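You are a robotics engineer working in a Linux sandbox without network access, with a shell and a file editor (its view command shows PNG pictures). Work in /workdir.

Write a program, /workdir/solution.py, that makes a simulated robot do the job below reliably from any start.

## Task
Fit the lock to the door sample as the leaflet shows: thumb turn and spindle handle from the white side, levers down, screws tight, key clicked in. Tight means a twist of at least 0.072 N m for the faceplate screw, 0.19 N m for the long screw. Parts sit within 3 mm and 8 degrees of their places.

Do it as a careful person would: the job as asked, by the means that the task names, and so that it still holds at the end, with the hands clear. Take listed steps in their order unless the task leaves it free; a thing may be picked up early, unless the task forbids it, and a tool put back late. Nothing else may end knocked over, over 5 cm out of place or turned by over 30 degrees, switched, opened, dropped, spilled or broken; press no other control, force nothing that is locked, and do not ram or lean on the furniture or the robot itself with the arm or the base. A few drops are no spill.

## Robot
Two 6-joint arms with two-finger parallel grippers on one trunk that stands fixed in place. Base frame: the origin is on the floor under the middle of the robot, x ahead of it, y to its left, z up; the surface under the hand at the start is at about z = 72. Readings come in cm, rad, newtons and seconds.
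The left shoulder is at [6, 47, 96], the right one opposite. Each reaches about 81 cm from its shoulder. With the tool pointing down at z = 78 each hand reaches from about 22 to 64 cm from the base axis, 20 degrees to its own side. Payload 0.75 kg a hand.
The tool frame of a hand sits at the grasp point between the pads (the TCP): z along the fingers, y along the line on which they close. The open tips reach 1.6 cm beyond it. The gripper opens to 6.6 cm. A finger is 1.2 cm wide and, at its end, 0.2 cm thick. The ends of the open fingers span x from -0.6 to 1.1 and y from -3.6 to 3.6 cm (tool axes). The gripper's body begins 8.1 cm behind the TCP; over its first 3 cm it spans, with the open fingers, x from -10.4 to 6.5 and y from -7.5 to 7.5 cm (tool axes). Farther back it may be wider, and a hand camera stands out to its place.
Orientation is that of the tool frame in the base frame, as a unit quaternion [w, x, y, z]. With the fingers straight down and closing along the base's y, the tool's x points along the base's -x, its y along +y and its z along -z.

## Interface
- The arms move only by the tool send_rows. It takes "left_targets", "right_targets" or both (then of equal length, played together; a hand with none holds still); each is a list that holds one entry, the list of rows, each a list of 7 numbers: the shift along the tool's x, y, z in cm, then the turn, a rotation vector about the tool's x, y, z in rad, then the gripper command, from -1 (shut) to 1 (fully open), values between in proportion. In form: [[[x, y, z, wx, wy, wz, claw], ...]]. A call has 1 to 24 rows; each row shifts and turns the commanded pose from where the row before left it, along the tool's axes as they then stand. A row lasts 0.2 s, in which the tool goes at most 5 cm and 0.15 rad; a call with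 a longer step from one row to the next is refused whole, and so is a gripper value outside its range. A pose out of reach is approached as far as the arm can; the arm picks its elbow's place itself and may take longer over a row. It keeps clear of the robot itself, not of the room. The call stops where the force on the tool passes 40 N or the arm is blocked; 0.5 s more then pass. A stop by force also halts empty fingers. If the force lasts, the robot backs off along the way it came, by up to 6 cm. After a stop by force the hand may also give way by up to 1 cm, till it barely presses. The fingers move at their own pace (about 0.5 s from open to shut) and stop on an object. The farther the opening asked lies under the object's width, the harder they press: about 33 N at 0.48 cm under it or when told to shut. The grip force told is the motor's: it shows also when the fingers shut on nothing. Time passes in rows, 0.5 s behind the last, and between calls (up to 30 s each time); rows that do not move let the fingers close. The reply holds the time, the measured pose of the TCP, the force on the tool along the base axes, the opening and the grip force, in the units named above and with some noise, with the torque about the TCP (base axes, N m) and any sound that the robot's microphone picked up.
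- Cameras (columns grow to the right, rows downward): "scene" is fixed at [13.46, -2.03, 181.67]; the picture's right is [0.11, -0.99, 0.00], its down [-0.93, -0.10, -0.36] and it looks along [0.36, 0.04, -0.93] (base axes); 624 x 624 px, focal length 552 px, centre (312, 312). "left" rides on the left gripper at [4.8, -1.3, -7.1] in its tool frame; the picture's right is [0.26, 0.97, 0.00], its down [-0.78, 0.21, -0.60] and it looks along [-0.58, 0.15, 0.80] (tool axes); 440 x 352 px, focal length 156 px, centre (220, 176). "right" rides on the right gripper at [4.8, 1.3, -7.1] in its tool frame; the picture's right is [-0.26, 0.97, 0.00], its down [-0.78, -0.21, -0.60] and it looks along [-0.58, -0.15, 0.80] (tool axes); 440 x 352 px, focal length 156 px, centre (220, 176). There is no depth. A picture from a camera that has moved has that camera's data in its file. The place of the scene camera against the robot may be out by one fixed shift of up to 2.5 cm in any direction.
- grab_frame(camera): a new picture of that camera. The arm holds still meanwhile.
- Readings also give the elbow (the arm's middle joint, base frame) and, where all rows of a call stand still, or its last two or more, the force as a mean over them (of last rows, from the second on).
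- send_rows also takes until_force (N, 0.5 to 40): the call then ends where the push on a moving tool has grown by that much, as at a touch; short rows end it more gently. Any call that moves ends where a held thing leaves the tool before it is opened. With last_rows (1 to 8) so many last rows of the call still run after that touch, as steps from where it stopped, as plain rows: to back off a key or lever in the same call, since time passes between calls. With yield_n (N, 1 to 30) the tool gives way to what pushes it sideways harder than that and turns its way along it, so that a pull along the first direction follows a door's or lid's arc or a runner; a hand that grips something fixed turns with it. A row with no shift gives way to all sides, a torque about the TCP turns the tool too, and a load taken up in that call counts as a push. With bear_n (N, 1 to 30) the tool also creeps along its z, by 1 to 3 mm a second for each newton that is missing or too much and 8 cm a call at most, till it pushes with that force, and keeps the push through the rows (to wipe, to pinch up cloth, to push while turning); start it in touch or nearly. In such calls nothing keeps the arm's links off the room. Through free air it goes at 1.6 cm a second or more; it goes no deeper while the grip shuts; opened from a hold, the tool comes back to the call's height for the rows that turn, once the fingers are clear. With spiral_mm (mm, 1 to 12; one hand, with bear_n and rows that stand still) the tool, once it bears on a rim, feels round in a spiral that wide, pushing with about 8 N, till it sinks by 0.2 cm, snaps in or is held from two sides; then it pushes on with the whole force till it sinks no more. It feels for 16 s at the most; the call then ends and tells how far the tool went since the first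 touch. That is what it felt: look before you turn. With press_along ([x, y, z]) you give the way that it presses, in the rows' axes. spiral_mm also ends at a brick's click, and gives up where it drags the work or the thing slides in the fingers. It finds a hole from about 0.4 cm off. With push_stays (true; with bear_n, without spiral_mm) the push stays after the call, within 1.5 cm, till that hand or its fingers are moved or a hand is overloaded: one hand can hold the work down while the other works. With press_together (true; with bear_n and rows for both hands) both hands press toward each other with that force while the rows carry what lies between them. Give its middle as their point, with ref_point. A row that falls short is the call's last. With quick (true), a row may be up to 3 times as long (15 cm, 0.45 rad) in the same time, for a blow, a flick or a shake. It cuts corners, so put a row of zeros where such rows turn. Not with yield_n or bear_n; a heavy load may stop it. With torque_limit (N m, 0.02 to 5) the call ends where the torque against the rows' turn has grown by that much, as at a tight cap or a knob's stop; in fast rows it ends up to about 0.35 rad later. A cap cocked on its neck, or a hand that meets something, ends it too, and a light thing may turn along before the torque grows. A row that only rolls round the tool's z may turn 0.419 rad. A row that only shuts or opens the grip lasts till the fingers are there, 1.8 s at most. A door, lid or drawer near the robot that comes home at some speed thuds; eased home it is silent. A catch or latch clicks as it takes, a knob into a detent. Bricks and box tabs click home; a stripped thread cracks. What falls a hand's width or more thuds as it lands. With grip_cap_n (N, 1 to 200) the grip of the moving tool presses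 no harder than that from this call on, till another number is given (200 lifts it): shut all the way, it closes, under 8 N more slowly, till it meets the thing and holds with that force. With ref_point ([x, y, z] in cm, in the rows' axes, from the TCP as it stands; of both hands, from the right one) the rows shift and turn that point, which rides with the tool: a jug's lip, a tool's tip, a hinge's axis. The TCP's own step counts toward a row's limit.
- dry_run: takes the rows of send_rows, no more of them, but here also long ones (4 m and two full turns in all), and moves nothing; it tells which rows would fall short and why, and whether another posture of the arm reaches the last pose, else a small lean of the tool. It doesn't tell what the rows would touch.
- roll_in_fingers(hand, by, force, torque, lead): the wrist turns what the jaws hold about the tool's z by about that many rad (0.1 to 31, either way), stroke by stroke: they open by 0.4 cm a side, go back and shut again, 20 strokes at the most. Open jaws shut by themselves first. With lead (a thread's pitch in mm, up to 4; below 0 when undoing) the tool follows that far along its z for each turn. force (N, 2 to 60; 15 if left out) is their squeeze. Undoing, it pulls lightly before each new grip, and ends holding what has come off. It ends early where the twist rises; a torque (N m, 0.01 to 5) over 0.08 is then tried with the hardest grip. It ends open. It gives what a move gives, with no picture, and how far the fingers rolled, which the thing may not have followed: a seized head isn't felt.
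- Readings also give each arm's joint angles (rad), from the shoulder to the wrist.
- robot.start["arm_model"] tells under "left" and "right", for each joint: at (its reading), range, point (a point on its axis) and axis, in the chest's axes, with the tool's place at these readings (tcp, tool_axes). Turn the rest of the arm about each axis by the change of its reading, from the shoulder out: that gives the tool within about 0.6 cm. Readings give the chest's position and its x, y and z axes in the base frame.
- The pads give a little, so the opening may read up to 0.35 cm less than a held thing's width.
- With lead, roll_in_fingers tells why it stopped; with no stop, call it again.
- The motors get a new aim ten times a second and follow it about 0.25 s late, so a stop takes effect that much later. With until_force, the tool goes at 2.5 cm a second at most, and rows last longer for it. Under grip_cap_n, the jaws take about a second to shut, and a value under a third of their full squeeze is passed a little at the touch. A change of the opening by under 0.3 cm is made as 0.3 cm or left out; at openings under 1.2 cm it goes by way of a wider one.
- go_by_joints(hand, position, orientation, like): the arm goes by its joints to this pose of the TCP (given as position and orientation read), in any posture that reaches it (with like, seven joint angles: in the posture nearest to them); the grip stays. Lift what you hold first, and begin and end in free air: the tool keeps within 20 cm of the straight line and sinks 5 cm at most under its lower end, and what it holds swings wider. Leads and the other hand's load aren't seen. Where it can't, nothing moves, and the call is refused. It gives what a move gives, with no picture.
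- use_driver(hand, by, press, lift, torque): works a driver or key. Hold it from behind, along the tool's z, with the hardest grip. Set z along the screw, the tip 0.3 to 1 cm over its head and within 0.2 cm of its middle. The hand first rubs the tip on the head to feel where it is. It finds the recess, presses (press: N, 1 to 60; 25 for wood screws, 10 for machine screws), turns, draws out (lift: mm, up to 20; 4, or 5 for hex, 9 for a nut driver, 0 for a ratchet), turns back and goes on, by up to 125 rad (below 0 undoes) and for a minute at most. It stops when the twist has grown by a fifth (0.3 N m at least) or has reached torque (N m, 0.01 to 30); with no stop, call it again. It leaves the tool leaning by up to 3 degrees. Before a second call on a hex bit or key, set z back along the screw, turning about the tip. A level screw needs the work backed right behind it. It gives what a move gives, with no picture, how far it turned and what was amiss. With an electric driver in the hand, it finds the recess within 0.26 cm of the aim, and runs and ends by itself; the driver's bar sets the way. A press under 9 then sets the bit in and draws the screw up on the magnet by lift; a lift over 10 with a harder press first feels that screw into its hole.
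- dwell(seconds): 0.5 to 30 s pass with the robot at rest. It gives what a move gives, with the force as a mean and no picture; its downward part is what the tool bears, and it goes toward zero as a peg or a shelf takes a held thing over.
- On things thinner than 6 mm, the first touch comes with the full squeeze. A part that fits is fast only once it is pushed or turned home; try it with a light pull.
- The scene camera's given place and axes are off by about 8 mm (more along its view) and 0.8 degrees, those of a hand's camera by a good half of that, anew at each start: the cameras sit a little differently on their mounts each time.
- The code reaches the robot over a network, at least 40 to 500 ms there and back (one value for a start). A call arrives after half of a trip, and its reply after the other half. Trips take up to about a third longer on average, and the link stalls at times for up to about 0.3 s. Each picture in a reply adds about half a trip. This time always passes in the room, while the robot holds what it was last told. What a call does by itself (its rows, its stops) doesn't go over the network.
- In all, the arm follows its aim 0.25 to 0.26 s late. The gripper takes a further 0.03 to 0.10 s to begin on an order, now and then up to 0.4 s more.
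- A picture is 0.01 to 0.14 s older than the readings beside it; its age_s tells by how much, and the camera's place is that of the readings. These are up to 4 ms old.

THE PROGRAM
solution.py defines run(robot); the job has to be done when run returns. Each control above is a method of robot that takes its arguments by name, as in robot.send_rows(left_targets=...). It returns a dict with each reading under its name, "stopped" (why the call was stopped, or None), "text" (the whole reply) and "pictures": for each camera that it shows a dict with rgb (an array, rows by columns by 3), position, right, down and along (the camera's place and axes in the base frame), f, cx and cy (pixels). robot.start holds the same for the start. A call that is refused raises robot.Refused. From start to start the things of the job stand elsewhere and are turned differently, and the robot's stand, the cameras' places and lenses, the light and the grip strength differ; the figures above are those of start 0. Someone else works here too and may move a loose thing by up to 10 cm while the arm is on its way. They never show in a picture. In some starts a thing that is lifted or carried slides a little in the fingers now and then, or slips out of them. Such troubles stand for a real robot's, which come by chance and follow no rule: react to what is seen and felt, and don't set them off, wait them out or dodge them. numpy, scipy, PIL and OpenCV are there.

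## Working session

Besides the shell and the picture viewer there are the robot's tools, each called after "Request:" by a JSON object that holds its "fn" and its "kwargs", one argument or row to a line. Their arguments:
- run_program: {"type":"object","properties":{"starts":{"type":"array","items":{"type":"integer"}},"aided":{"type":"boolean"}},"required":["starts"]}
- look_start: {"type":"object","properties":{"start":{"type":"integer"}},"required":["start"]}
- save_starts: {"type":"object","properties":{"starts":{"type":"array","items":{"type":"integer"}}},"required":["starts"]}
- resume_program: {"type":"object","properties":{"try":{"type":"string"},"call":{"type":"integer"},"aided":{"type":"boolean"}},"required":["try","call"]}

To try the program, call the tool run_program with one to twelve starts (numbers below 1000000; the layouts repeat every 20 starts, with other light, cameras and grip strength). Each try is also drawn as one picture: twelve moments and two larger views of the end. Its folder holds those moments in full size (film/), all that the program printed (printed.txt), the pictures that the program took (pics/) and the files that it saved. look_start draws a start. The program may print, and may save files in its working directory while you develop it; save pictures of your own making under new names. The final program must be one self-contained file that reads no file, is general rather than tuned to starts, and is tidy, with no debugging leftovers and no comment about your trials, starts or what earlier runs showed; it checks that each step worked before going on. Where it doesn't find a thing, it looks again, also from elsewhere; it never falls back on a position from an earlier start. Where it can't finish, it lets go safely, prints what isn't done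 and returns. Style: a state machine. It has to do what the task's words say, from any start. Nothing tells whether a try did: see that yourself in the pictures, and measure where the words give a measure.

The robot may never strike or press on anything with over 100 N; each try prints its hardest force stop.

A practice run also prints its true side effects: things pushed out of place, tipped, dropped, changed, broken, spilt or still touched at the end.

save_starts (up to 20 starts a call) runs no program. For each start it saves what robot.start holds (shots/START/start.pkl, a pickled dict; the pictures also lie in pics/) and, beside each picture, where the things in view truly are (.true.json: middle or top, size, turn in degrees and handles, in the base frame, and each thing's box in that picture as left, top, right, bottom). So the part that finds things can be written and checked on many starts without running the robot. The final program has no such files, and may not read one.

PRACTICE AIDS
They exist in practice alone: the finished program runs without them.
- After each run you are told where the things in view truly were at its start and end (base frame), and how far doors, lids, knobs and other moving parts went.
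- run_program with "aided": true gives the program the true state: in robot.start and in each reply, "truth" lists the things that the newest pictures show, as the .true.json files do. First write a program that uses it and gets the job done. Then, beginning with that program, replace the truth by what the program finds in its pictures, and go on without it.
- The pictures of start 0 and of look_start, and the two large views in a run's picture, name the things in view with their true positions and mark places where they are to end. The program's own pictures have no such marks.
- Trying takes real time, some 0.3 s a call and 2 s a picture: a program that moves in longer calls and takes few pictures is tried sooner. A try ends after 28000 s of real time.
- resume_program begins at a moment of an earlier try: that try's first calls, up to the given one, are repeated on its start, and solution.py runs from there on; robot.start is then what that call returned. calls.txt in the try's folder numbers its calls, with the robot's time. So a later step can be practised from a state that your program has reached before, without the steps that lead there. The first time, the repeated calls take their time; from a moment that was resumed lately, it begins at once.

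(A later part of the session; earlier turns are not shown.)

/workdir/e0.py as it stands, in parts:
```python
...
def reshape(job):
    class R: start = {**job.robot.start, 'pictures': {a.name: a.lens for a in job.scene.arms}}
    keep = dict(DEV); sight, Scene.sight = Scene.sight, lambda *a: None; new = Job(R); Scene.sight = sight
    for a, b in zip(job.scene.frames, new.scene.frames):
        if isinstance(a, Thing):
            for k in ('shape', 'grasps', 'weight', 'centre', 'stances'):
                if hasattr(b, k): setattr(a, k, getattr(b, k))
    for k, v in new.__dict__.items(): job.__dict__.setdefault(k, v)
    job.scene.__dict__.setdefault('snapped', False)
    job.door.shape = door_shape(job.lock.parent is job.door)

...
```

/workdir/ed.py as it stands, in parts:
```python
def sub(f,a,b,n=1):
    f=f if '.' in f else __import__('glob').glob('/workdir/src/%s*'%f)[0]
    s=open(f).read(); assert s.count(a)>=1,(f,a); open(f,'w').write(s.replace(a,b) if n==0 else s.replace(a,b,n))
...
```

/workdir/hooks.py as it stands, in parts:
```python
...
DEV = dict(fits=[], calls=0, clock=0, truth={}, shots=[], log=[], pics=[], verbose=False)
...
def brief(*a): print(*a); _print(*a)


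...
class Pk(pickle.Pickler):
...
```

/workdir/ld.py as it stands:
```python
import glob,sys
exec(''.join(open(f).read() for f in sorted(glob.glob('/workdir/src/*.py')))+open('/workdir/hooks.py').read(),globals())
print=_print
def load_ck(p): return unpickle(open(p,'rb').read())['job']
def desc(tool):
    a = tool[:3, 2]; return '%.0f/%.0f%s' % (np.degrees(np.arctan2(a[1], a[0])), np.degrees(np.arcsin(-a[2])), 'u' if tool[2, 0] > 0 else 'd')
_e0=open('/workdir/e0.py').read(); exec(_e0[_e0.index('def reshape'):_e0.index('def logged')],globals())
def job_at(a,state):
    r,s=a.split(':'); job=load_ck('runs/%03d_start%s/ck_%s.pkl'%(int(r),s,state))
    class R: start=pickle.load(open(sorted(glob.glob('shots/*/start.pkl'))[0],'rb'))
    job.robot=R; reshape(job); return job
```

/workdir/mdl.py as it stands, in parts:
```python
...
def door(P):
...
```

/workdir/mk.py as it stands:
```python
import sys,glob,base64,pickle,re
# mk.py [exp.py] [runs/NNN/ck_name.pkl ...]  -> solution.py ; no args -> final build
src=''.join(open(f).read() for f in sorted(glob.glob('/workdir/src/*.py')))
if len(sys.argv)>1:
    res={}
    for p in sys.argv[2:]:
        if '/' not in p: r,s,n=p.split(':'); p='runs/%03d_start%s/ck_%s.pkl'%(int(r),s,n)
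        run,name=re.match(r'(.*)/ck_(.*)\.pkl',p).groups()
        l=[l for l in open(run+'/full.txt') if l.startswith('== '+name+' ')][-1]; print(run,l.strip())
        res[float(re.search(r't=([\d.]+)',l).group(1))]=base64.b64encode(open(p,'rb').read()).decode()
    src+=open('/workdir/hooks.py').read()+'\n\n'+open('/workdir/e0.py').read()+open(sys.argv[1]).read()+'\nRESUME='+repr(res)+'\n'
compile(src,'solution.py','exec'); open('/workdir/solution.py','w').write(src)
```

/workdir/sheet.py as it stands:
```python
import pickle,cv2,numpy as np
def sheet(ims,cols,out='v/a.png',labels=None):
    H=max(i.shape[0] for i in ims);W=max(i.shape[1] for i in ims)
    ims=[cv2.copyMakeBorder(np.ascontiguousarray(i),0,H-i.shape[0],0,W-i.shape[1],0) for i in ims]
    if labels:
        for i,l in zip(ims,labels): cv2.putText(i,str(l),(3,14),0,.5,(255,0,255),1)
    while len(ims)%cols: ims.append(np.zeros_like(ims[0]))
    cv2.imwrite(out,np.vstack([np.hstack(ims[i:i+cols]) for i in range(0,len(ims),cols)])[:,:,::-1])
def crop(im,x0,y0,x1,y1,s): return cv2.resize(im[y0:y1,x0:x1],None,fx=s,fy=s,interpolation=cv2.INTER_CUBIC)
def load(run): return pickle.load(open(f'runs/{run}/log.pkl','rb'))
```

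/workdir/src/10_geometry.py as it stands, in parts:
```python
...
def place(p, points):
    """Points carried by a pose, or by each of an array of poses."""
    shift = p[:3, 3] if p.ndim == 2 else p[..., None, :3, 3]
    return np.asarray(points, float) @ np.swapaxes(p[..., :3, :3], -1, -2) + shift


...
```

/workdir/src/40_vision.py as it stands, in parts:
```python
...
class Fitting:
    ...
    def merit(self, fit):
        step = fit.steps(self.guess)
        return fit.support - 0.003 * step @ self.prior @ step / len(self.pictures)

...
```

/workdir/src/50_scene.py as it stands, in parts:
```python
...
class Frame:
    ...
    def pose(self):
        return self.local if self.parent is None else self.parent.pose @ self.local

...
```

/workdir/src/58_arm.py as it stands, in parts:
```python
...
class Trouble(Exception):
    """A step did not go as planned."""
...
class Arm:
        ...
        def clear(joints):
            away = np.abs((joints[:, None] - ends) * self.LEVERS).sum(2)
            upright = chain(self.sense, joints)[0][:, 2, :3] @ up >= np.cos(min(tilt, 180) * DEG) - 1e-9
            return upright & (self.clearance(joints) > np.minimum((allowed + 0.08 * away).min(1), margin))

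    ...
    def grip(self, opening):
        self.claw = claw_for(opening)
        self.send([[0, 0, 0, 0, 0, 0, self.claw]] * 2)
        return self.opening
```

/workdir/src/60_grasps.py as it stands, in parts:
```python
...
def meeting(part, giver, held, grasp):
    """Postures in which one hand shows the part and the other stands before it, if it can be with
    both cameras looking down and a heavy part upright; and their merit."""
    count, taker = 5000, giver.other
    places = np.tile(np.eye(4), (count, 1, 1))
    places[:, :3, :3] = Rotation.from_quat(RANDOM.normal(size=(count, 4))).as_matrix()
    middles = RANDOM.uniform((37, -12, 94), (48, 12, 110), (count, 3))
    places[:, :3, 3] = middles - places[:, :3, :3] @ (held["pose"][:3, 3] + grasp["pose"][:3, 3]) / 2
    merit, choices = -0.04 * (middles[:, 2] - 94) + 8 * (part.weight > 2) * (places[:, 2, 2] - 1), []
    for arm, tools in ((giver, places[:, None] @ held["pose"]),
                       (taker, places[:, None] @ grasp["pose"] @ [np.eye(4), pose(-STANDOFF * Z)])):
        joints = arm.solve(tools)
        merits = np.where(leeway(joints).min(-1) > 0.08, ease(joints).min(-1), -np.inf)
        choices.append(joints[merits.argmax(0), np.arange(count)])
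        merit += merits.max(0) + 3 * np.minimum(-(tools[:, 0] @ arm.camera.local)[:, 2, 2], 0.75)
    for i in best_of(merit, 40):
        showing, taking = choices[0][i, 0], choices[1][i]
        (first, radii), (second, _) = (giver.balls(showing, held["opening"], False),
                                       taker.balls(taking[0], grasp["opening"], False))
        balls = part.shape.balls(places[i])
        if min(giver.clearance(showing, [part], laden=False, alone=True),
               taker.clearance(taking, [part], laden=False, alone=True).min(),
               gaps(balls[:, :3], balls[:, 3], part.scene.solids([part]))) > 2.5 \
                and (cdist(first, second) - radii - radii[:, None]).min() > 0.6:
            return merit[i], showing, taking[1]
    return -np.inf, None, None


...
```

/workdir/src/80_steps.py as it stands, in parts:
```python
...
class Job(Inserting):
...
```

```bash
cd /workdir && cat ed.py && cat t_mt.py && cat src/58_arm.py
```

```text
def sub(f,a,b,n=1):
    f=f if '.' in f else __import__('glob').glob('/workdir/src/%s*'%f)[0]
    s=open(f).read(); assert s.count(a)>=1,(f,a); open(f,'w').write(s.replace(a,b) if n==0 else s.replace(a,b,n))
def cut(f,a,b,new):
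    f=f if '.' in f else __import__('glob').glob('/workdir/src/%s*'%f)[0]
    s=open(f).read(); i=s.index(a); j=len(s) if b is None else s.index(b,i+1); open(f,'w').write(s[:i]+new+s[j:])
from ld import *
import ld,inspect
src=open('src/60_grasps.py').read(); src=src[src.index('def meeting'):src.index('def relay')]
for a in ('145:416','146:404','146:400'):
  for state in ('CYLINDER','SPINDLE','SOCKET','KEY'):
    job=job_at(a,state); edge=job.door_place[0]-27
    def fl(arm,course,lift,*x): DEV['a']=arm,course,lift
    job.fit_level=fl; getattr(job,'fit_'+state.lower())(); arm,course,lift=DEV['a']; part=course.part
    end=course.rate(arm,part.grasps)[0]; rated={h:rate(h,part,part.grasps,[shifted(part.pose,lift*Z),part.pose]) for h in (arm,arm.other)}
    if len(best_of(rated[arm][0]+end,1)): print(a,state,'direct'); continue
    for w in (0,.15,.3):
        exec(src.replace('(48, 12, 110)','(52, 12, 110)' if w else '(48, 12, 110)').replace('    for arm, tools in','    merit += %f*np.minimum(middles[:,0]-%f-17,0)\n    for arm, tools in'%(w,edge)),ld.__dict__)
        for hand in (arm.other,arm):
            row=relay(part,hand,part.grasps,rated[hand][0],arm,end)
            if row: break
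        out=[]
        for h,g,g2 in zip([hand,hand.other],row,row[1:]):
            m,q,q2=ld.meeting(part,h,g,g2); T=h.base.pose@chain(h.sense,q+h.links.offsets)[0]; W=T@inverse(g['pose']); c=place(W,part.centre)
            tq=[abs(np.cross(c-place(W@k['pose'],FINGERTIP),Z)@(W@k['pose'])[:3,1]) for k in (g,g2)]
            out.append('%.1f %s lee %.2f %.2f tq %.1f %.1f'%(m,c.round(0),leeway(q),leeway(q2),*tq))
        print(a,state,'edge %.0f'%edge,w,' | '.join(out),[place(g['pose'],FINGERTIP)[2].round(1).item() for g in row])


# ----------------------------------------------------------------------------
# One arm: its calibration, its ways through free air and its closed-loop moves.
# ----------------------------------------------------------------------------

class Trouble(Exception):
    """A step did not go as planned."""


def claw_for(opening):
    return float(np.clip(opening / 3.3 - 1, -1, 1))


class Links(Frame):
    """The chain from shoulder to tool; its error is each joint's offset from its reading."""

    def __init__(self, scene, base, sense):
        super().__init__(scene, base, np.eye(4), np.eye(6) * (1.8 * DEG) ** 2)
        self.sense, self.readings, self.offsets = sense, np.zeros(6), np.zeros(6)

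    def own_effect(self):
        return jacobian(self.sense, self.readings + self.offsets)

    def correct(self, step):
        self.offsets = self.offsets + step
        self.local = chain(self.sense, self.readings + self.offsets)[0]


class Friction:
    """Learns by how much each joint's aim must lead it: sag + way * drag."""
    SCATTER = np.array([0.9, 1.5, 2.2, 3, 2.5, 4]) * 1e-3
    SAG_DOUBT, DRAG_DOUBT = np.array([1, 7, 6, 8, 6, 5]) * 1e-3, np.array([0.6, 2.5, 1.2, 1, 1, 1]) * 1e-3

    def __init__(self):
        self.sag = np.array([0, -13, -3, 0, 0, 0]) * 1e-3
        self.usual = np.array([2.3, 14.5, 7, 2.5, 3, 2]) * 1e-3
        self.drag, self.covariance = self.usual, np.zeros((6, 2, 2))
        self.forget(1.0)

    def forget(self, share):
        self.drag = self.drag + share * (self.usual - self.drag)
        self.covariance *= 1 - share
        self.covariance[:, 0, 0] += share * self.SAG_DOUBT ** 2
        self.covariance[:, 1, 1] += share * self.DRAG_DOUBT ** 2

    def lead(self, ways):
        return self.sag + ways * self.drag

    def learn(self, lags, moved, ways):
        """A joint that moved shows its lead; one that stuck shows only that it needs more."""
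        short = np.clip(1.5e-3 - moved * ways, 0, 2.5e-3)
        pattern = np.column_stack([np.ones(6), ways]) * (ways != 0)[:, None]
        cross = np.einsum("jab,jb->ja", self.covariance, pattern)
        sigma = np.sqrt((cross * pattern).sum(1) + self.SCATTER ** 2)
        excess = np.clip((ways * (lags - self.lead(ways)) - short) / sigma, -3, 3)
        beyond = np.sqrt(2 / np.pi) / erfcx(excess / np.sqrt(2))
        surprise, told = np.where(short > 0, [beyond, beyond * (beyond - excess)], [excess, np.ones(6)])
        gain = cross / sigma[:, None]
        self.sag = self.sag + gain[:, 0] * surprise * ways
        self.drag = np.clip(self.drag + gain[:, 1] * surprise * ways, 0.3 * self.usual, 1.6 * self.usual)
        self.covariance -= told[:, None, None] * gain[:, :, None] * gain[:, None]


class Arm:
    STIFFNESS = np.array([43, 265, 227, 30, 100, 10.0])    # N m / rad
    LEVERS = np.array([60, 55, 40, 14, 22, 10.0])          # about how far the hand goes per rad
    WEIGHTS = np.array([8.0, 8.0, 3.5])                    # N, as if they hung at the elbow, the wrist and the tool
    SHOULDER_LIFTS = 10.2                                  # N m
    SLACK = doubt(0.07, 0.15, lever=(0, 0, 10))            # what the calibration cannot explain
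    SUBSETS = [np.flatnonzero(mask >> np.arange(6) & 1) for mask in range(64)]
    FIXTURES = [(pose((-1, 0, 41)), np.array([18.5, 70, 41.5]), False)]

    def __init__(self, robot, scene, name):
        self.robot, self.scene, self.name = robot, scene, name
        self.sense = -1 if name == "left" else 1
        self.shoulder = pose((6, -47 * self.sense, 96))
        self.base = Frame(scene, None, self.shoulder, doubt(0.4, 0.5))
        self.links = Links(scene, self.base, self.sense)
        self.tool = Frame(scene, self.links, np.eye(4), self.SLACK)
        self.friction, self.claw, self.load, self.backing = Friction(), 1.0, None, None
        self.read(robot.start)
        self.command, self.aim, self.target = self.measured, self.joints, self.joints
        self.ways = np.zeros(6)
        data = robot.start["pictures"][name]
        view = pose(data["position"], axes(data["along"], data["right"]))
        self.camera = Frame(scene, self.tool, inverse(self.measured) @ view, doubt(0.4, 0.4))
        self.lens = data
        scene.arms.append(self)

    @property
    def other(self):
        return next(arm for arm in self.scene.arms if arm is not self)

    @property
    def joints(self):
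        return self.links.readings

    @property
    def holds(self):
        return self.opening > max(self.load.taken["width"] - 0.6, 0.08)

    # Readings

    def read(self, reply):
        w, x, y, z = reply[self.name + "_orientation"]
        self.measured = pose(reply[self.name + "_position"], Rotation.from_quat([x, y, z, w]).as_matrix())
        self.opening = reply[self.name + "_grip_width"]
        joints = np.delete(reply[self.name + "_joint angles"], 2)
        trust = np.repeat([0.12, 0.7], 3)
        miss = trust * difference(self.measured, self.shoulder @ chain(self.sense, joints)[0])
        effect = trust[:, None] * jacobian(self.sense, joints)
        joints = joints + np.linalg.solve(effect.T @ effect + np.eye(6), effect.T @ miss)
        way = np.abs(joints - self.joints).sum()
        self.links.readings = joints
        self.links.correct(0)
        if way > 0.004:
            self.fade(np.exp(-way / 0.8))
            self.friction.forget(min(0.3 * way + way ** 2, 1.0))

    def fade(self, kept):
        """What was learnt of the slack holds only near the posture where it was seen."""
        slot, covariance = self.tool.slot, self.scene.covariance
        covariance[slot] *= kept
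        covariance[:, slot] *= kept
        covariance[slot, slot] += (1 - kept ** 2) * self.SLACK
        self.tool.local = between(np.eye(4), self.tool.local, kept)

    def call(self, method, **arguments):
        reply = method(**arguments)
        for arm in self.scene.arms:
            arm.read(reply)
        return self.listen(reply)

    def listen(self, reply):
        for sound in re.findall(r"\b(click|snap|pop)", reply["text"]):
            self.scene.clicks += sound != "pop"
            if sound != "click":
                self.scene.snapped = sound == "snap"
        return reply

    def look(self):
        return self.masked(self.listen(self.robot.grab_frame(camera=self.name))["pictures"][self.name])

    def masked(self, data):
        picture = Picture(data, self.camera.pose)
        for side in (-1, 1):
            picture.cover(place(self.tool.pose, finger_hull(self.opening, side)), 2)
        return picture

    # Postures

    def solve(self, tools):
        """Both sets of joint readings at which the tool truly has these poses."""
        return postures(self.sense, inverse(self.base.pose) @ tools @ inverse(self.tool.local)) - self.links.offsets

    def nearest(self, tool, joints):
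        options = self.solve(tool)
        options[:, 3::2] = (options[:, 3::2] - joints[3::2] + np.pi) % (2 * np.pi) + joints[3::2] - np.pi
        return options[np.argmin(np.nan_to_num(np.abs(options - joints).sum(1)))]

    def balls(self, joints, opening=None, laden=True):
        """Centres and radii of balls that fill out the arm and its load."""
        tool, _, pivots = chain(self.sense, joints + self.links.offsets)
        shares = np.linspace(0, 1, 6)[:, None]
        centres = [hands(tool, self.opening if opening is None else opening),
                   pivots[..., 2:3, :] * (1 - shares) + pivots[..., 3:4, :] * shares]
        radii = [HAND_RADII, np.full(6, 4.0)]
        if laden and self.load is not None:
            balls = self.load.shape.balls(self.load.local)
            centres.append(place(tool, balls[:, :3]))
            radii.append(balls[:, 3])
        return place(self.base.pose, np.concatenate(centres, -2)), np.concatenate(radii)

    def solids(self):
        centres, radii = self.balls(self.joints, laden=False)
        return [(pose(centre, self.tool.pose[:3, :3]), np.full(3, 0.75 * radius), False)
                for centre, radius in zip(centres, radii)]

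    def span(self, point):
        return np.linalg.norm(flat(point - self.shoulder[:3, 3]), axis=-1)

    def clearance(self, joints, without=(), opening=None, laden=True, alone=False, coming=()):
        """The least gap that the arm leaves in each posture to the bench, the things and the other arm,
        also in the postures that this is coming to."""
        centres, radii = self.balls(joints, opening, laden)
        gap = np.minimum(gaps(centres, radii, self.scene.solids([self.load, *without]) + self.FIXTURES),
                         (centres[..., 2] - radii).min(-1) - self.scene.floor)
        if alone:
            return gap
        for posture in (self.other.joints, *coming):
            others, their_radii = self.other.balls(posture, laden=False)
            apart = (cdist(centres.reshape(-1, 3), others) - their_radii).min(1).reshape(centres.shape[:-1])
            gap = np.minimum(gap, (apart - radii).min(-1) - 0.5)
        return gap

    def route(self, goal, tilt=180, margin=2.5):
        """Postures that lead to a goal through free air, with the load tilted by no more than asked."""
        start = self.joints
        ends = np.array([start, goal])
        allowed = np.minimum(self.clearance(ends) - 0.3, margin)
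        if leeway(goal) < -0.1 or allowed[1] < -1:
            raise Trouble(f"something is in the {self.name} arm's way")
        up = chain(self.sense, start)[0][2, :3]

        def clear(joints):
            away = np.abs((joints[:, None] - ends) * self.LEVERS).sum(2)
            upright = chain(self.sense, joints)[0][:, 2, :3] @ up >= np.cos(min(tilt, 180) * DEG) - 1e-9
            return upright & (self.clearance(joints) > np.minimum((allowed + 0.08 * away).min(1), margin))

        def free(a, b):
            return clear(np.linspace(a, b, int(np.abs((b - a) * self.LEVERS).sum() / 2.5) + 3)).all()

        if free(start, goal):
            return [goal]
        samples = start + np.clip(RANDOM.uniform(-0.3, 1.3, (500, 1)), 0, 1) * (goal - start)
        scatter, upward = [0.3, 0.3, 0.4, 0.4, 0.4, 0.4], [0, -0.6, 0.1, 0, 0.2, 0]
        samples += RANDOM.uniform(0, 1, (500, 1)) * (RANDOM.normal(size=(500, 6)) * scatter + upward)
        samples = samples[leeway(samples) > 0]
        nodes = np.vstack([ends, samples[clear(samples)][:120]])
        lengths, checked = cdist(nodes * self.LEVERS, nodes * self.LEVERS) ** 1.2 + 8, set()
        for _ in range(600):
            distances, before = dijkstra(lengths, indices=0, return_predecessors=True)
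            if np.isinf(distances[1]):
                break
            path = [1]
            while path[0]:
                path.insert(0, before[path[0]])
            for a, b in zip(path, path[1:]):
                if (a, b) not in checked and not free(nodes[a], nodes[b]):
                    lengths[a, b] = lengths[b, a] = 0
                    break
                checked.add((a, b))
            else:
                return list(nodes[path[1:]])
        return None

    def vantage(self, points, direction, distance, coming=()):
        """A posture from which the camera sees the points from about that direction and distance."""
        count, middle = 3000, np.mean(points, 0)
        picture = self.masked(self.lens)
        wander = np.linspace(0, 1, count)[:, None]
        views = unit(unit(direction) + 0.45 * wander * RANDOM.normal(size=(count, 3)))
        ranges = distance * (1 + wander * RANDOM.uniform(size=(count, 1)))
        sides = unit(np.cross(views, RANDOM.normal(size=(count, 3))))
        cameras = np.tile(np.eye(4), (count, 1, 1))
        aside = spin(1, RANDOM.normal(size=count) * 0.2) @ spin(0, RANDOM.uniform(-0.65, -0.2, count))
        cameras[:, :3, :3] = np.stack([sides, np.cross(views, sides), views], 2) @ aside
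        cameras[:, :3, 3] = middle - views * ranges
        local = (points - cameras[:, None, :3, 3]) @ cameras[:, :3, :3]
        pixels = picture.centre + picture.f * local[..., :2] / np.maximum(local[..., 2:], 0.1)
        shown = np.mean([picture.shows(pixels + [0, shift], 15) for shift in (0, 15)], (0, 2))
        joints = self.solve(cameras @ inverse(self.camera.local))
        cost = (8 * (1 - shown) + 3 * np.linalg.norm(views - unit(direction), axis=1) + 2 * ranges[:, 0] / distance
                + 0.008 * np.abs((joints - self.joints) * self.LEVERS).sum(-1) + 0.15 * np.abs(joints[..., 3]))
        cost[(leeway(joints) < 0.03) | (np.abs(joints[..., 4]) < 0.2)] = np.inf
        cost, joints, free = cost.ravel(), joints.reshape(-1, 6), []
        order = np.argsort(cost)[:np.isfinite(cost).sum()]
        while len(order) and len(free) < 25:
            free += list(order[:200][self.clearance(joints[order[:200]], coming=coming) > 2.2][:25])
            order = order[200:]
        if not free:
            raise Trouble(f"the {self.name} arm finds no place to look from")
        solids = self.other.solids()
        return joints[min(free, key=lambda i: cost[i] + 8 * hidden(cameras[i % count, :3, 3], points, solids).mean())]

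    # Moves

    def rows_to(self, aims, pace):
        """Rows that lead the aim through these joint angles, easing off at both ends unless the arm lags far."""
        path, marks = np.array([self.aim, *aims]), [0.0]
        for start, end in zip(path, path[1:]):
            tools = chain(self.sense, np.linspace(start, end, 5))[0]
            motion = np.array([difference(b, a) for a, b in zip(tools, tools[1:])])
            marks.append(marks[-1] + max(4 * np.linalg.norm(motion[:, :3], axis=1).max(), 1e-3,
                                         4 * np.linalg.norm(motion[:, 3:], axis=1).max() / 0.03,
                                         np.abs(end - start).max() / 0.035))
        stops, lag = [0.0], np.abs((self.aim - self.joints) * self.LEVERS).max()
        while stops[-1] < marks[-1]:
            done, left = stops[-1], marks[-1] - stops[-1]
            eased = max(min(0.5 + 0.7 * done, 0.15 + 0.55 * left), lag - 4.5)
            stops.append(min(done + min(pace, eased), marks[-1]))
        stops = sorted({*stops[1:], *np.array(marks[1:])[np.diff(marks) > 2 * pace]})
        aims = np.column_stack([np.interp(stops, marks, angles) for angles in path.T])
        return [self.row_to(aim) for aim in self.spare_shoulder(aims)]

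    def row_to(self, aim):
        change = inverse(self.command) @ self.shoulder @ chain(self.sense, aim)[0]
        shift, twist = change[:3, 3].round(2), turn_vector(change[:3, :3]).round(4)
        self.aim, self.command = aim, self.command @ pose(shift, turn(twist))
        return [*shift.tolist(), *twist.tolist(), self.claw]

    def spare_shoulder(self, aims):
        """Far out and laden, the shoulder's motor is near its limit and only creeps up; it gets more rows there."""
        tools, _, pivots = chain(self.sense, aims)
        weights = self.WEIGHTS + (0, 0, 0 if self.load is None else self.load.weight)
        torques = np.linalg.norm(flat(weights @ np.hstack([pivots[:, 2:4], tools[:, None, :3, 3]])), axis=1) / 100
        starts = np.vstack([self.aim, aims[:-1]])
        counts = 2 + (torques > self.SHOULDER_LIFTS) * np.maximum(starts - aims, 0)[:, 1] / 0.003
        return np.vstack([np.linspace(start, end, int(count))[1:] for start, end, count in zip(starts, aims, counts)])

    def send(self, rows):
        for first in range(0, len(rows), 24):
            reply = self.call(self.robot.send_rows, **{self.name + "_targets": [rows[first:first + 24]]})
            if reply["stopped"] or "out of reach" in reply["text"]:
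                self.rest()
                if reply["stopped"]:
                    raise Trouble(reply["stopped"])
                return

    def rest(self):
        """Sets the aim to where the arm is; so it is known again after a move that was cut short."""
        self.target, self.ways = self.joints, np.zeros(6)
        self.aim = self.joints + self.friction.sag + self.give(self.joints)
        self.command = self.shoulder @ chain(self.sense, self.aim)[0]
        x, y, z, w = Rotation.from_matrix(self.command[:3, :3]).as_quat().tolist()
        goal = dict(hand=self.name, position=self.command[:3, 3].tolist(), orientation=[w, x, y, z],
                    like=np.insert(self.aim, 2, 0).tolist())
        try:
            self.call(self.robot.go_by_joints, **goal)
        except self.robot.Refused:
            self.other.relax()
            self.call(self.robot.go_by_joints, **goal)

    def give(self, joints, force=np.zeros(3)):
        """How far the soft joints yield when the tool bears its load and pushes with a force."""
        effect = jacobian(self.sense, joints)
        torques = force @ effect[:3]
        if self.load is not None:
            lever = chain(self.sense, joints)[0][:3, :3] @ place(self.load.local, self.load.centre)
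            torques = torques + self.load.weight * (carry(lever) @ effect)[2]
        return torques / 100 / self.STIFFNESS

    def follow(self, targets, pace=4.0, force=np.zeros(3), free=True):
        """Leads the joints through these readings, the tool pushing with a force."""
        before, aims = self.joints, []
        for target in targets:
            step = target - self.target
            self.ways = np.where(np.abs(step) > 0.004 * np.abs(step).max(), np.sign(step), self.ways)
            is_long = np.abs(step * self.LEVERS).sum() > 5
            for stop in ([target - 0.98 * step, target] if is_long else [target]):
                aims.append(stop + self.friction.lead(self.ways) + self.give(stop, force))
            self.target = target
        self.send(self.rows_to(aims, pace))
        if free:
            self.friction.learn(self.aim - self.joints - self.give(self.joints), self.joints - before, self.ways)

    def travel(self, goal, pace=4.0, tilt=180):
        for _ in range(4):
            route = self.route(goal, tilt) or self.route(goal, 2 * tilt) or self.route(goal, margin=1.5)
            if route is None:
                break
            self.follow(route, pace)
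            if np.abs(self.joints - goal).max() < 0.1:
                return
            self.rest()
        raise Trouble(f"the {self.name} arm finds no free way")

    def track(self, tools):
        """The joint readings along tool poses, going on from the last target."""
        targets = [self.target]
        for tool in tools:
            targets.append(self.nearest(tool, targets[-1]))
            if leeway(targets[-1]) < -0.04:
                raise Trouble(f"the {self.name} arm cannot reach that far")
        return targets[1:]

    def line(self, goal, pace=1.5, free=True):
        """Moves the tool straight to a pose."""
        start, self.target = self.tool.pose, self.joints
        step = difference(goal, start)
        count = int(max(np.linalg.norm(step[:3]), 25 * np.linalg.norm(step[3:])) / pace) + 1
        self.follow(self.track([between(start, goal, (i + 1) / count) for i in range(count)]), free=free)

    def settle(self, goal, tolerance, tries=10, free=True):
        """Brings the tool to a pose within a covariance, each time by the joints that spoil the least."""
        weight = np.linalg.cholesky(np.linalg.inv(tolerance)).T
        for _ in range(tries):
            miss = weight @ difference(goal, self.tool.pose)
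            if np.linalg.norm(miss) < 1:
                return True
            effect = weight @ self.tool.effect()[:, self.links.slot]
            noise = ((effect * Friction.SCATTER) ** 2).sum(0)
            options = []
            for subset in self.SUBSETS[1:]:
                part, step = effect[:, subset], np.zeros(6)
                step[subset] = np.linalg.solve(part.T @ part + 200 * np.eye(len(subset)), part.T @ miss)
                options.append((((miss - effect @ step) ** 2).sum() + noise[subset].sum(), step))
            step = min(options, key=lambda option: option[0])[1]
            self.target, self.ways = self.joints, np.zeros(6)
            self.follow([self.joints + step], free=free)
        return np.linalg.norm(weight @ difference(goal, self.tool.pose)) < 1

    def lean(self, goal, way, force=np.zeros(3)):
        """Aims the tool at a pose that it nears along a way, to push with a force there.
        On a level way, a joint that has run on too far is led back."""
        before, target = self.track([shifted(goal, -0.1 * way), goal])
        astray = (np.abs(target - self.joints) * self.LEVERS > 0.2) & (abs(way[2]) < 0.5)
        self.target = np.where(astray, self.joints, before)
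        self.follow([target], force=force, free=False)

    def haul(self, goal, limit, stride=0.8, force=np.zeros(3)):
        """Moves the tool straight to a pose against a load, by a force up to a limit; returns the way left."""
        way = unit(goal[:3, 3] - self.tool.pose[:3, 3])
        for _ in range(70):
            left = way @ difference(goal, self.tool.pose)[:3]
            if left < 0.15 or force @ way > limit:
                break
            stop = shifted(goal, -way * max(left - stride, 0))
            self.lean(stop, way, force)
            miss = difference(stop, self.tool.pose)[:3]
            force = force + 1.5 * miss + 1.5 * way * np.clip(miss @ way / min(left, stride), -1, 1)
        return left

    def back_off(self, way=3.5):
        self.line(self.tool.pose @ pose(-way * Z))

    def relax(self, force=np.zeros(3)):
        """Leaves the tool where it is, pushing with no more than a force."""
        self.target, self.ways = self.joints, np.zeros(6)
        self.follow([self.joints], pace=1.5, force=force, free=False)

    def utmost(self, way):
        """The hardest push along a way; for more the aim would lead so far that the arm counts as blocked."""
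        lead = self.give(self.joints, way) - self.give(self.joints)
        return 7 / np.linalg.norm(jacobian(self.sense, self.joints)[:3] @ lead)

    def fading_rows(self, way, opening):
        """Rows in which a push along a way fades; while a little of it is left, the fingers go to an opening."""
        light, slack = (self.target + self.friction.sag + self.give(self.target, force * way) for force in (3.5, 0))
        rows = [self.row_to(aim) for aim in np.linspace(self.aim, light, 4)[1:]]
        self.claw = claw_for(opening)
        return [*rows, [0, 0, 0, 0, 0, 0, self.claw], self.row_to(slack)]

    def grip(self, opening):
        self.claw = claw_for(opening)
        self.send([[0, 0, 0, 0, 0, 0, self.claw]] * 2)
        return self.opening
```

```bash
cd /workdir && cat > /tmp/p1.py <<'EOF'
from ed import *
sub('60','''    """Postures in which one hand shows the part and the other stands before it, if it can be with
    both cameras looking down and a heavy part upright; and their merit."""
    count, taker = 5000, giver.other
''','''    """Postures in which one hand shows the part and the other stands before it, if it can be with both
    cameras looking down, a heavy part upright and a light one well over the bench; and their merit."""
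    count, taker, is_heavy, choices = 5000, giver.other, part.weight > 2, []
''')
sub('60','(48, 12, 110)','(48 if is_heavy else 52, 12, 110)')
sub('60','''    merit, choices = -0.04 * (middles[:, 2] - 94) + 8 * (part.weight > 2) * (places[:, 2, 2] - 1), []
''','''    merit = 8 * (places[:, 2, 2] - 1) if is_heavy else 0.2 * np.minimum(middles[:, 0] - part.scene.edge - 17, 0)
    merit -= 0.04 * (middles[:, 2] - 94)
''')
sub('e0.py',"""    for k, v in new.__dict__.items(): job""","""            a.__dict__.setdefault('fallen', False)
    job.scene.__dict__.setdefault('edge', (job.door_place if job.door_place is not None else job.door.pose[:3, 3])[0] - 27)
    for k, v in new.__dict__.items(): job""")
EOF
PYTHONPATH=. python3 /tmp/p1.py && sed -n 10,24p e0.py
cat > e10.py <<'EOF'
_steps10 = steps
def steps(job):
    return {s: f for s, f in _steps10(job).items() if not s.name.startswith(('SET_', 'DRIVE_', 'STOW', 'KEY', 'CYL'))}
def develop(job):
    todo = list(job.__dict__.setdefault('todo', ['spindle handle', 'socket handle'])); job.todo = todo
    take = Job.take
    def drop(part):
        hand = part.bearer; todo.remove(part.name); hand.grip(hand.opening + 3.5); hand.grip(0)
        brief('c%d dropped' % DEV['calls'], part.name, place(part.pose, part.centre).round(1), 'edge', job.scene.edge, 'door', job.door.pose[:2, 3].round(1))
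        raise Trouble('the held thing left the tool')
    def g(self, arm, part, *a):
        if part.name in todo and part.bearer is not None: drop(part)
        return take(self, arm, part, *a)
    Job.take = g
    oversee = Job.oversee
    def h(self, course, *a):
        if course.part.name in todo: drop(course.part)
        return oversee(self, course, *a)
    Job.oversee = h
    note = Job.note
    def n(self, thing, where, *a):
        if thing.fallen: brief(' found', place(where, thing.centre).round(1))
        return note(self, thing, where, *a)
    Job.note = n
    look_for = Job.look_for
    def l(self, thing):
        look_for(self, thing)
        if thing.fallen:
            keep = self.pictures
            for p in keep: p.maps.clear()
            with open('sv_%d.pkl' % DEV['calls'], 'wb') as f: Pk(f).dump(dict(job=self, name=thing.name))
    Job.look_for = l
EOF
python3 mk.py e10.py && cat t_sv.py
```

```text
def reshape(job):
    class R: start = {**job.robot.start, 'pictures': {a.name: a.lens for a in job.scene.arms}}
    keep = dict(DEV); sight, Scene.sight = Scene.sight, lambda *a: None; new = Job(R); Scene.sight = sight
    for a, b in zip(job.scene.frames, new.scene.frames):
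        if isinstance(a, Thing):
            for k in ('shape', 'grasps', 'weight', 'centre', 'stances'):
                if hasattr(b, k): setattr(a, k, getattr(b, k))
            a.__dict__.setdefault('fallen', False)
    job.scene.__dict__.setdefault('edge', (job.door_place if job.door_place is not None else job.door.pose[:3, 3])[0] - 27)
    for k, v in new.__dict__.items(): job.__dict__.setdefault(k, v)
    job.scene.__dict__.setdefault('snapped', False)
    job.door.shape = door_shape(job.lock.parent is job.door)

def logged(cls, name, after):
    f = getattr(cls, name)
from ld import *
from ld import _sight
import json,time
from sheet import sheet
def pics(job,run,ns,sight=True):
    P=[]
    for n in ns:
        for f in glob.glob('runs/%s/pics/%03d_*.png'%(run,n)):
            d=json.load(open(f[:-3]+'json')); d['rgb']=cv2.imread(f)[:,:,::-1]; arm=job.left if 'left' in f else job.right
            st=pickle.load(open(sorted(glob.glob('shots/*/start.pkl'))[0],'rb')); s=st['pictures'][arm.name]; w,x,y,z=st[arm.name+'_orientation']
            nominal=inverse(pose(st[arm.name+'_position'],Rotation.from_quat([x,y,z,w]).as_matrix()))@pose(s['position'],axes(s['along'],s['right']))
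            tool=pose(d['position'],axes(d['along'],d['right']))@inverse(nominal)
            q=postures(arm.sense,inverse(arm.shoulder)@tool); q=q[np.argmax(leeway(q))]; arm.links.readings=q; arm.links.correct(0); arm.fade(.3); arm.opening=6.6
            p=arm.masked(d)
            if sight and _sight(job.scene,{arm:p},job.door): p.camera=arm.camera.pose
            P.append(p); arm.links.readings=arm.nearest(pose((34,-40*arm.sense,108),axes(-Z,-X)),HAND_DOWN); arm.links.correct(0)
    return P
def test(job,thing,P,cls,ims):
    thing.known=False; t=time.time(); S=cls(P,job.scene.solids(),*[job.door.solids()[0][0]]*(cls is Salvage)); print("edge",S.edge); c=S.confirm
    def cf(shape,where,*a):
        f=c(shape,where,*a); print('   lead',where[:3,3],where[2,:3],'%.2f/%.0f'%(f.support,f.extent),'merit %.2f'%L[where.tobytes()]); return f
    L={}; l=S.leads
    def ld(*a):
        for m,w in l(*a): L[w.tobytes()]=m; yield m,w
    S.confirm=cf; S.leads=ld
    w=S.find(job.guises(thing),doubt(.25,.7)); print(cls.__name__,'%.1fs'%(time.time()-t),None if w is None else (w[:3,3],w[2,:3]),np.sort(list(L.values()))[::-1][:6])
    if w is not None:
        for p in sorted(P,key=lambda v:-Sighting(v,thing.shape,w,S.solids).weights.sum())[:2]: ims.append(draw(p,thing.shape,w,S.solids,cls.__name__))
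    return S
if __name__=='__main__':
    ims=[]
    for ns in (range(602,624),range(627,648),range(662,683)):
        job=job_at('149:520','SPINDLE'); job.door.loosen(lying(job.door.pose,.5,1.5)); P=pics(job,'148_start520',ns); print(job.door.pose[:3,3])
        S=test(job,job.spindle,P,Salvage,ims)
    ims+=[(S.colours[0][...,[2,1,0]]*255).astype(np.uint8)]
    sheet(ims,4,out='v/a.png')
```

Request:
{"fn": "run_program", "kwargs": {
  "starts": [600,601,602,603,604,605,606,607]
}}

```text
start 600: the simulator could not run this start; take another

start 601: the simulator could not run this start; take another

start 602: the program ran to its end; ended at 830 s after 367 calls; force stops 0; side effects: none; picture: runs/150_start602/film.png
truly, at the start (base frame, cm): mortise lock middle [48.0, 20.5, 77.5], turned -108.0 degrees; lock cylinder middle [66.7, 45.1, 74.5], turned -172.0 degrees; spindle handle middle [46.3, 42.5, 72.9], turned 5.0 degrees; socket handle middle [40.4, -14.0, 72.9], turned -10.0 degrees; door key middle [64.3, -18.7, 74.4], turned -83.0 degrees; faceplate screw middle [41.8, -29.1, 76.8], turned -82.0 degrees; faceplate screw middle [42.4, -33.1, 76.8], turned -82.0 degrees; long screw middle [43.0, -37.0, 75.4], turned -82.0 degrees; lock holder middle [48.0, 20.5, 74.0], turned -108.0 degrees; door sample middle [57.0, 5.0, 81.2], turned -90.0 degrees; screw stand middle [42.4, -33.1, 74.2], turned -82.0 degrees; electric cross screwdriver middle [57.9, -33.7, 87.9], turned -68.0 degrees; way bar (green end pushed in: it drives in; red: o middle [57.5, -33.9, 82.8], slid to 0.5 (shut -0.5, open 0.5)
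truly, at the end (base frame, cm): mortise lock middle [54.9, 5.3, 87.7], turned -91.0 degrees; lock cylinder middle [66.7, 45.1, 74.5], turned -172.0 degrees; spindle handle middle [47.9, 20.4, 72.8], turned 105.0 degrees; socket handle middle [40.4, -14.0, 72.9], turned -10.0 degrees; door key middle [64.3, -18.7, 74.4], turned -83.0 degrees; faceplate screw middle [41.8, -29.1, 76.8], turned -82.0 degrees; faceplate screw middle [42.4, -33.1, 76.8], turned -82.0 degrees; long screw middle [43.0, -37.0, 75.4], turned -82.0 degrees; electric cross screwdriver middle [57.9, -33.7, 87.9], turned -68.0 degrees; way bar (green end pushed in: it drives in; red: o middle [57.5, -33.9, 82.8], slid to 0.5 (shut -0.5, open 0.5); screw stand middle [42.4, -33.1, 74.2], turned -82.0 degrees; tool block middle [58.0, -33.6, 75.5], turned -68.0 degrees; lock holder middle [48.5, 21.2, 74.0], turned -108.0 degrees
truly, parts that move: way bar (green end pushed in: it drives in; red: o slides from -5 (shut) to 5 (open) mm: 5 at the start, 5 to 5 on the way, 5 at the end; electric cross screwdriver shaft turns from 0 (shut) to 360 (open) degrees: -0 at the start, -0 to -0 on the way, -0 at the end
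c181 dropped spindle handle [ 42.   10.8 101.8] edge 30.0 door [52.4  5.6]
c181 Could not put the spindle handle in from the white side: the held thing left the tool
 found [45.1 16.1 72.5]
c248 Could not put the spindle handle in from the white side: the hands find no way to take the spindle handle
c264 Could not put the spindle handle in from the white side: the hands find no way to take the spindle handle
c277 Could not put the spindle handle in from the white side: the hands find no way to take the spindle handle
c296 Could not put the spindle handle in from the white side: the spindle handle is not where it was
c312 Could not put the spindle handle in from the white side: the hands find no way to take the spindle handle
c325 Could not put the spindle handle in from the white side: the hands find no way to take the spindle handle
c367 Not done: put the spindle handle in from the white side; make room for the socket handle; snap the socket handle on; slide the doo

start 603: the simulator could not run this start; take another

start 604: the simulator could not run this start; take another

start 605: the program ran to its end; ended at 846 s after 347 calls; force stops 0; side effects: none; picture: runs/150_start605/film.png
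truly, at the start (base frame, cm): mortise lock middle [54.8, 26.2, 77.5], turned -106.0 degrees; lock cylinder middle [55.3, 42.5, 74.5], turned -175.0 degrees; spindle handle middle [39.7, 40.7, 72.9], turned -7.0 degrees; socket handle middle [52.7, -14.6, 72.9], turned 21.0 degrees; door key middle [67.0, -17.1, 74.4], turned -93.0 degrees; electric cross screwdriver middle [57.4, -27.1, 87.9], turned -79.0 degrees; door sample middle [57.0, 5.0, 81.2], turned -90.0 degrees; lock holder middle [54.8, 26.2, 74.0], turned -106.0 degrees; way bar (green end pushed in: it drives in; red: o middle [57.0, -27.2, 82.8], slid to 0.5 (shut -0.5, open 0.5); screw stand middle [43.7, -31.9, 74.2], turned -104.0 degrees; tool block middle [57.6, -27.1, 75.5], turned -79.0 degrees; cylinder rest middle [55.4, 41.4, 73.0], turned -108.0 degrees
truly, at the end (base frame, cm): mortise lock middle [54.2, 5.1, 87.7], turned -90.0 degrees; lock cylinder middle [55.3, 42.5, 74.5], turned -175.0 degrees; spindle handle middle [44.6, -33.2, 72.9], turned 120.0 degrees; socket handle middle [52.7, -14.6, 73.0], turned 21.0 degrees; door key middle [67.0, -17.1, 74.4], turned -93.0 degrees; electric cross screwdriver middle [57.5, -27.1, 87.9], turned -80.0 degrees; screw stand middle [43.1, -32.6, 74.2], turned -103.0 degrees; way bar (green end pushed in: it drives in; red: o middle [57.1, -27.2, 82.8], slid to 0.5 (shut -0.5, open 0.5); cylinder rest middle [55.4, 41.4, 73.0], turned -108.0 degrees; lock holder middle [54.8, 26.2, 74.0], turned -106.0 degrees; tool block middle [57.7, -27.1, 75.5], turned -81.0 degrees
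truly, parts that move: way bar (green end pushed in: it drives in; red: o slides from -5 (shut) to 5 (open) mm: 5 at the start, 5 to 5 on the way, 5 at the end; electric cross screwdriver shaft turns from 0 (shut) to 360 (open) degrees: -0 at the start, -0 to -0 on the way, -0 at the end
c168 dropped spindle handle [ 45.8  -6.4 102.9] edge 30.0 door [42.5  4.9]
c168 Could not put the spindle handle in from the white side: the held thing left the tool
 found [ 48.2 -33.2  72.6]
c232 Could not put the spindle handle in from the white side: the hands find no way to take the spindle handle
c244 Could not put the spindle handle in from the white side: the hands find no way to take the spindle handle
c256 Could not put the spindle handle in from the white side: the hands find no way to take the spindle handle
c268 Could not put the spindle handle in from the white side: the hands find no way to take the spindle handle
c280 Could not put the spindle handle in from the white side: the hands find no way to take the spindle handle
c292 Could not put the spindle handle in from the white side: the hands find no way to take the spindle handle
c347 Not done: put the spindle handle in from the white side; make room for the socket handle; snap the socket handle on; slide the doo

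start 606: the program ran to its end; ended at 1775 s after 779 calls; force stops 0; side effects: none; picture: runs/150_start606/film.png
truly, at the start (base frame, cm): mortise lock middle [58.0, 28.2, 77.5], turned -99.0 degrees; lock cylinder middle [62.0, 42.2, 74.5], turned -146.0 degrees; spindle handle middle [37.9, 49.0, 72.9], turned 7.0 degrees; socket handle middle [40.4, -8.7, 72.9], turned 0.0 degrees; door key middle [54.3, -10.3, 74.4], turned -63.0 degrees; door sample middle [52.0, 10.0, 81.2], turned -90.0 degrees; screw stand middle [45.0, -23.5, 74.2], turned -76.0 degrees; key rest middle [54.4, -10.4, 73.0], turned -63.0 degrees; electric cross screwdriver middle [55.9, -29.0, 87.9], turned -126.0 degrees; lock holder middle [58.0, 28.2, 74.0], turned -99.0 degrees; tool block middle [56.0, -29.0, 75.5], turned -126.0 degrees; cylinder rest middle [62.6, 41.3, 73.0], turned -79.0 degrees
truly, at the end (base frame, cm): mortise lock middle [49.7, 10.3, 87.7], turned -91.0 degrees; lock cylinder middle [62.0, 42.2, 74.5], turned -146.0 degrees; spindle handle middle [40.3, -23.1, 75.8], turned 118.0 degrees; socket handle middle [40.4, -8.7, 72.9], turned 0.0 degrees; door key middle [54.3, -10.3, 74.4], turned -63.0 degrees; electric cross screwdriver middle [55.9, -29.0, 87.9], turned -126.0 degrees; screw stand middle [45.9, -24.0, 74.2], turned -75.0 degrees; tool block middle [56.0, -29.0, 75.5], turned -126.0 degrees; lock holder middle [58.0, 28.2, 74.0], turned -99.0 degrees; door sample middle [49.6, 10.2, 81.2], turned -91.0 degrees
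truly, parts that move: way bar (green end pushed in: it drives in; red: o slides from -5 (shut) to 5 (open) mm: 5 at the start, 5 to 5 on the way, 5 at the end; electric cross screwdriver shaft turns from 0 (shut) to 360 (open) degrees: -0 at the start, -0 to -0 on the way, -0 at the end
c159 dropped spindle handle [ 39.9 -10.3  97. ] edge 25.5 door [43.1 10.8]
c159 Could not put the spindle handle in from the white side: the held thing left the tool
c270 Could not put the spindle handle in from the white side: the spindle handle is nowhere to be seen
c379 Could not put the spindle handle in from the white side: the spindle handle is nowhere to be seen
 found [ 36.2 -31.2  73.3]
c442 Could not put the spindle handle in from the white side: the spindle handle is not where it was
c556 Could not put the spindle handle in from the white side: the spindle handle is nowhere to be seen
 found [ 36.9 -32.9  73.5]
c620 Could not put the spindle handle in from the white side: the spindle handle is not where it was
c735 Could not put the spindle handle in from the white side: the spindle handle is nowhere to be seen
c779 Not done: put the spindle handle in from the white side; make room for the socket handle; snap the socket handle on; slide the doo

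start 607: the simulator could not run this start; take another
```

```bash
cd /workdir && ls runs/150_start60*/ | head -80 && cat v_end.py && python3 v_end.py 150
```

```text
runs/150_start600/:
ck_DOOR_IN_REACH.pkl
ck_FIND_DOOR.pkl
ck_FIND_THINGS.pkl
ck_LOCK.pkl
ck_ROOM_FOR_SPINDLE.pkl
ck_SPINDLE.pkl
fits
full.txt
pics
printed.txt
solution.py
sv_220.pkl

runs/150_start601/:
ck_DOOR_IN_REACH.pkl
ck_FIND_DOOR.pkl
ck_FIND_THINGS.pkl
ck_LOCK.pkl
ck_ROOM_FOR_SPINDLE.pkl
ck_SPINDLE.pkl
fits
full.txt
pics
printed.txt
solution.py
sv_227.pkl

runs/150_start602/:
calls.txt
ck_DOOR_IN_REACH.pkl
ck_END.pkl
ck_FIND_DOOR.pkl
ck_FIND_THINGS.pkl
ck_LOCK.pkl
ck_ROOM_FOR_SPINDLE.pkl
ck_SPINDLE.pkl
film
film.png
fits
fits.pkl
full.txt
log.pkl
pics
printed.txt
solution.py
sv_245.pkl

runs/150_start603/:
ck_DOOR_IN_REACH.pkl
ck_FIND_DOOR.pkl
ck_FIND_THINGS.pkl
ck_LOCK.pkl
ck_ROOM_FOR_SPINDLE.pkl
ck_SPINDLE.pkl
fits
full.txt
pics
printed.txt
solution.py

runs/150_start604/:
ck_DOOR_IN_REACH.pkl
ck_FIND_DOOR.pkl
ck_FIND_THINGS.pkl
ck_LOCK.pkl
ck_ROOM_FOR_SPINDLE.pkl
ck_SPINDLE.pkl
fits
full.txt
pics
printed.txt
solution.py
sv_262.pkl

runs/150_start605/:
calls.txt
ck_DOOR_IN_REACH.pkl
ck_END.pkl
ck_FIND_DOOR.pkl
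import sys,glob
from PIL import Image
run=sys.argv[1]
ds=sorted(glob.glob(f'runs/{run}_start*'))
ims=[]
for d in ds:
    f=sorted(glob.glob(d+'/film/*.png'))
    if not f: print('none',d); continue
    im=Image.open(f[-1]).convert('RGB'); print(d,f[-1],im.size); ims.append(im)
w,h=ims[0].size
cols=4
S=Image.new('RGB',(w*cols,h*((len(ims)+cols-1)//cols)))
for i,im in enumerate(ims): S.paste(im,((i%cols)*w,(i//cols)*h))
S.save('v/a.png'); print(S.size)
none runs/150_start600
none runs/150_start601
runs/150_start602 runs/150_start602/film/11_830s.png (640, 400)
none runs/150_start603
none runs/150_start604
runs/150_start605 runs/150_start605/film/11_846s.png (640, 400)
runs/150_start606 runs/150_start606/film/11_1775s.png (640, 400)
none runs/150_start607
(2560, 400)
```

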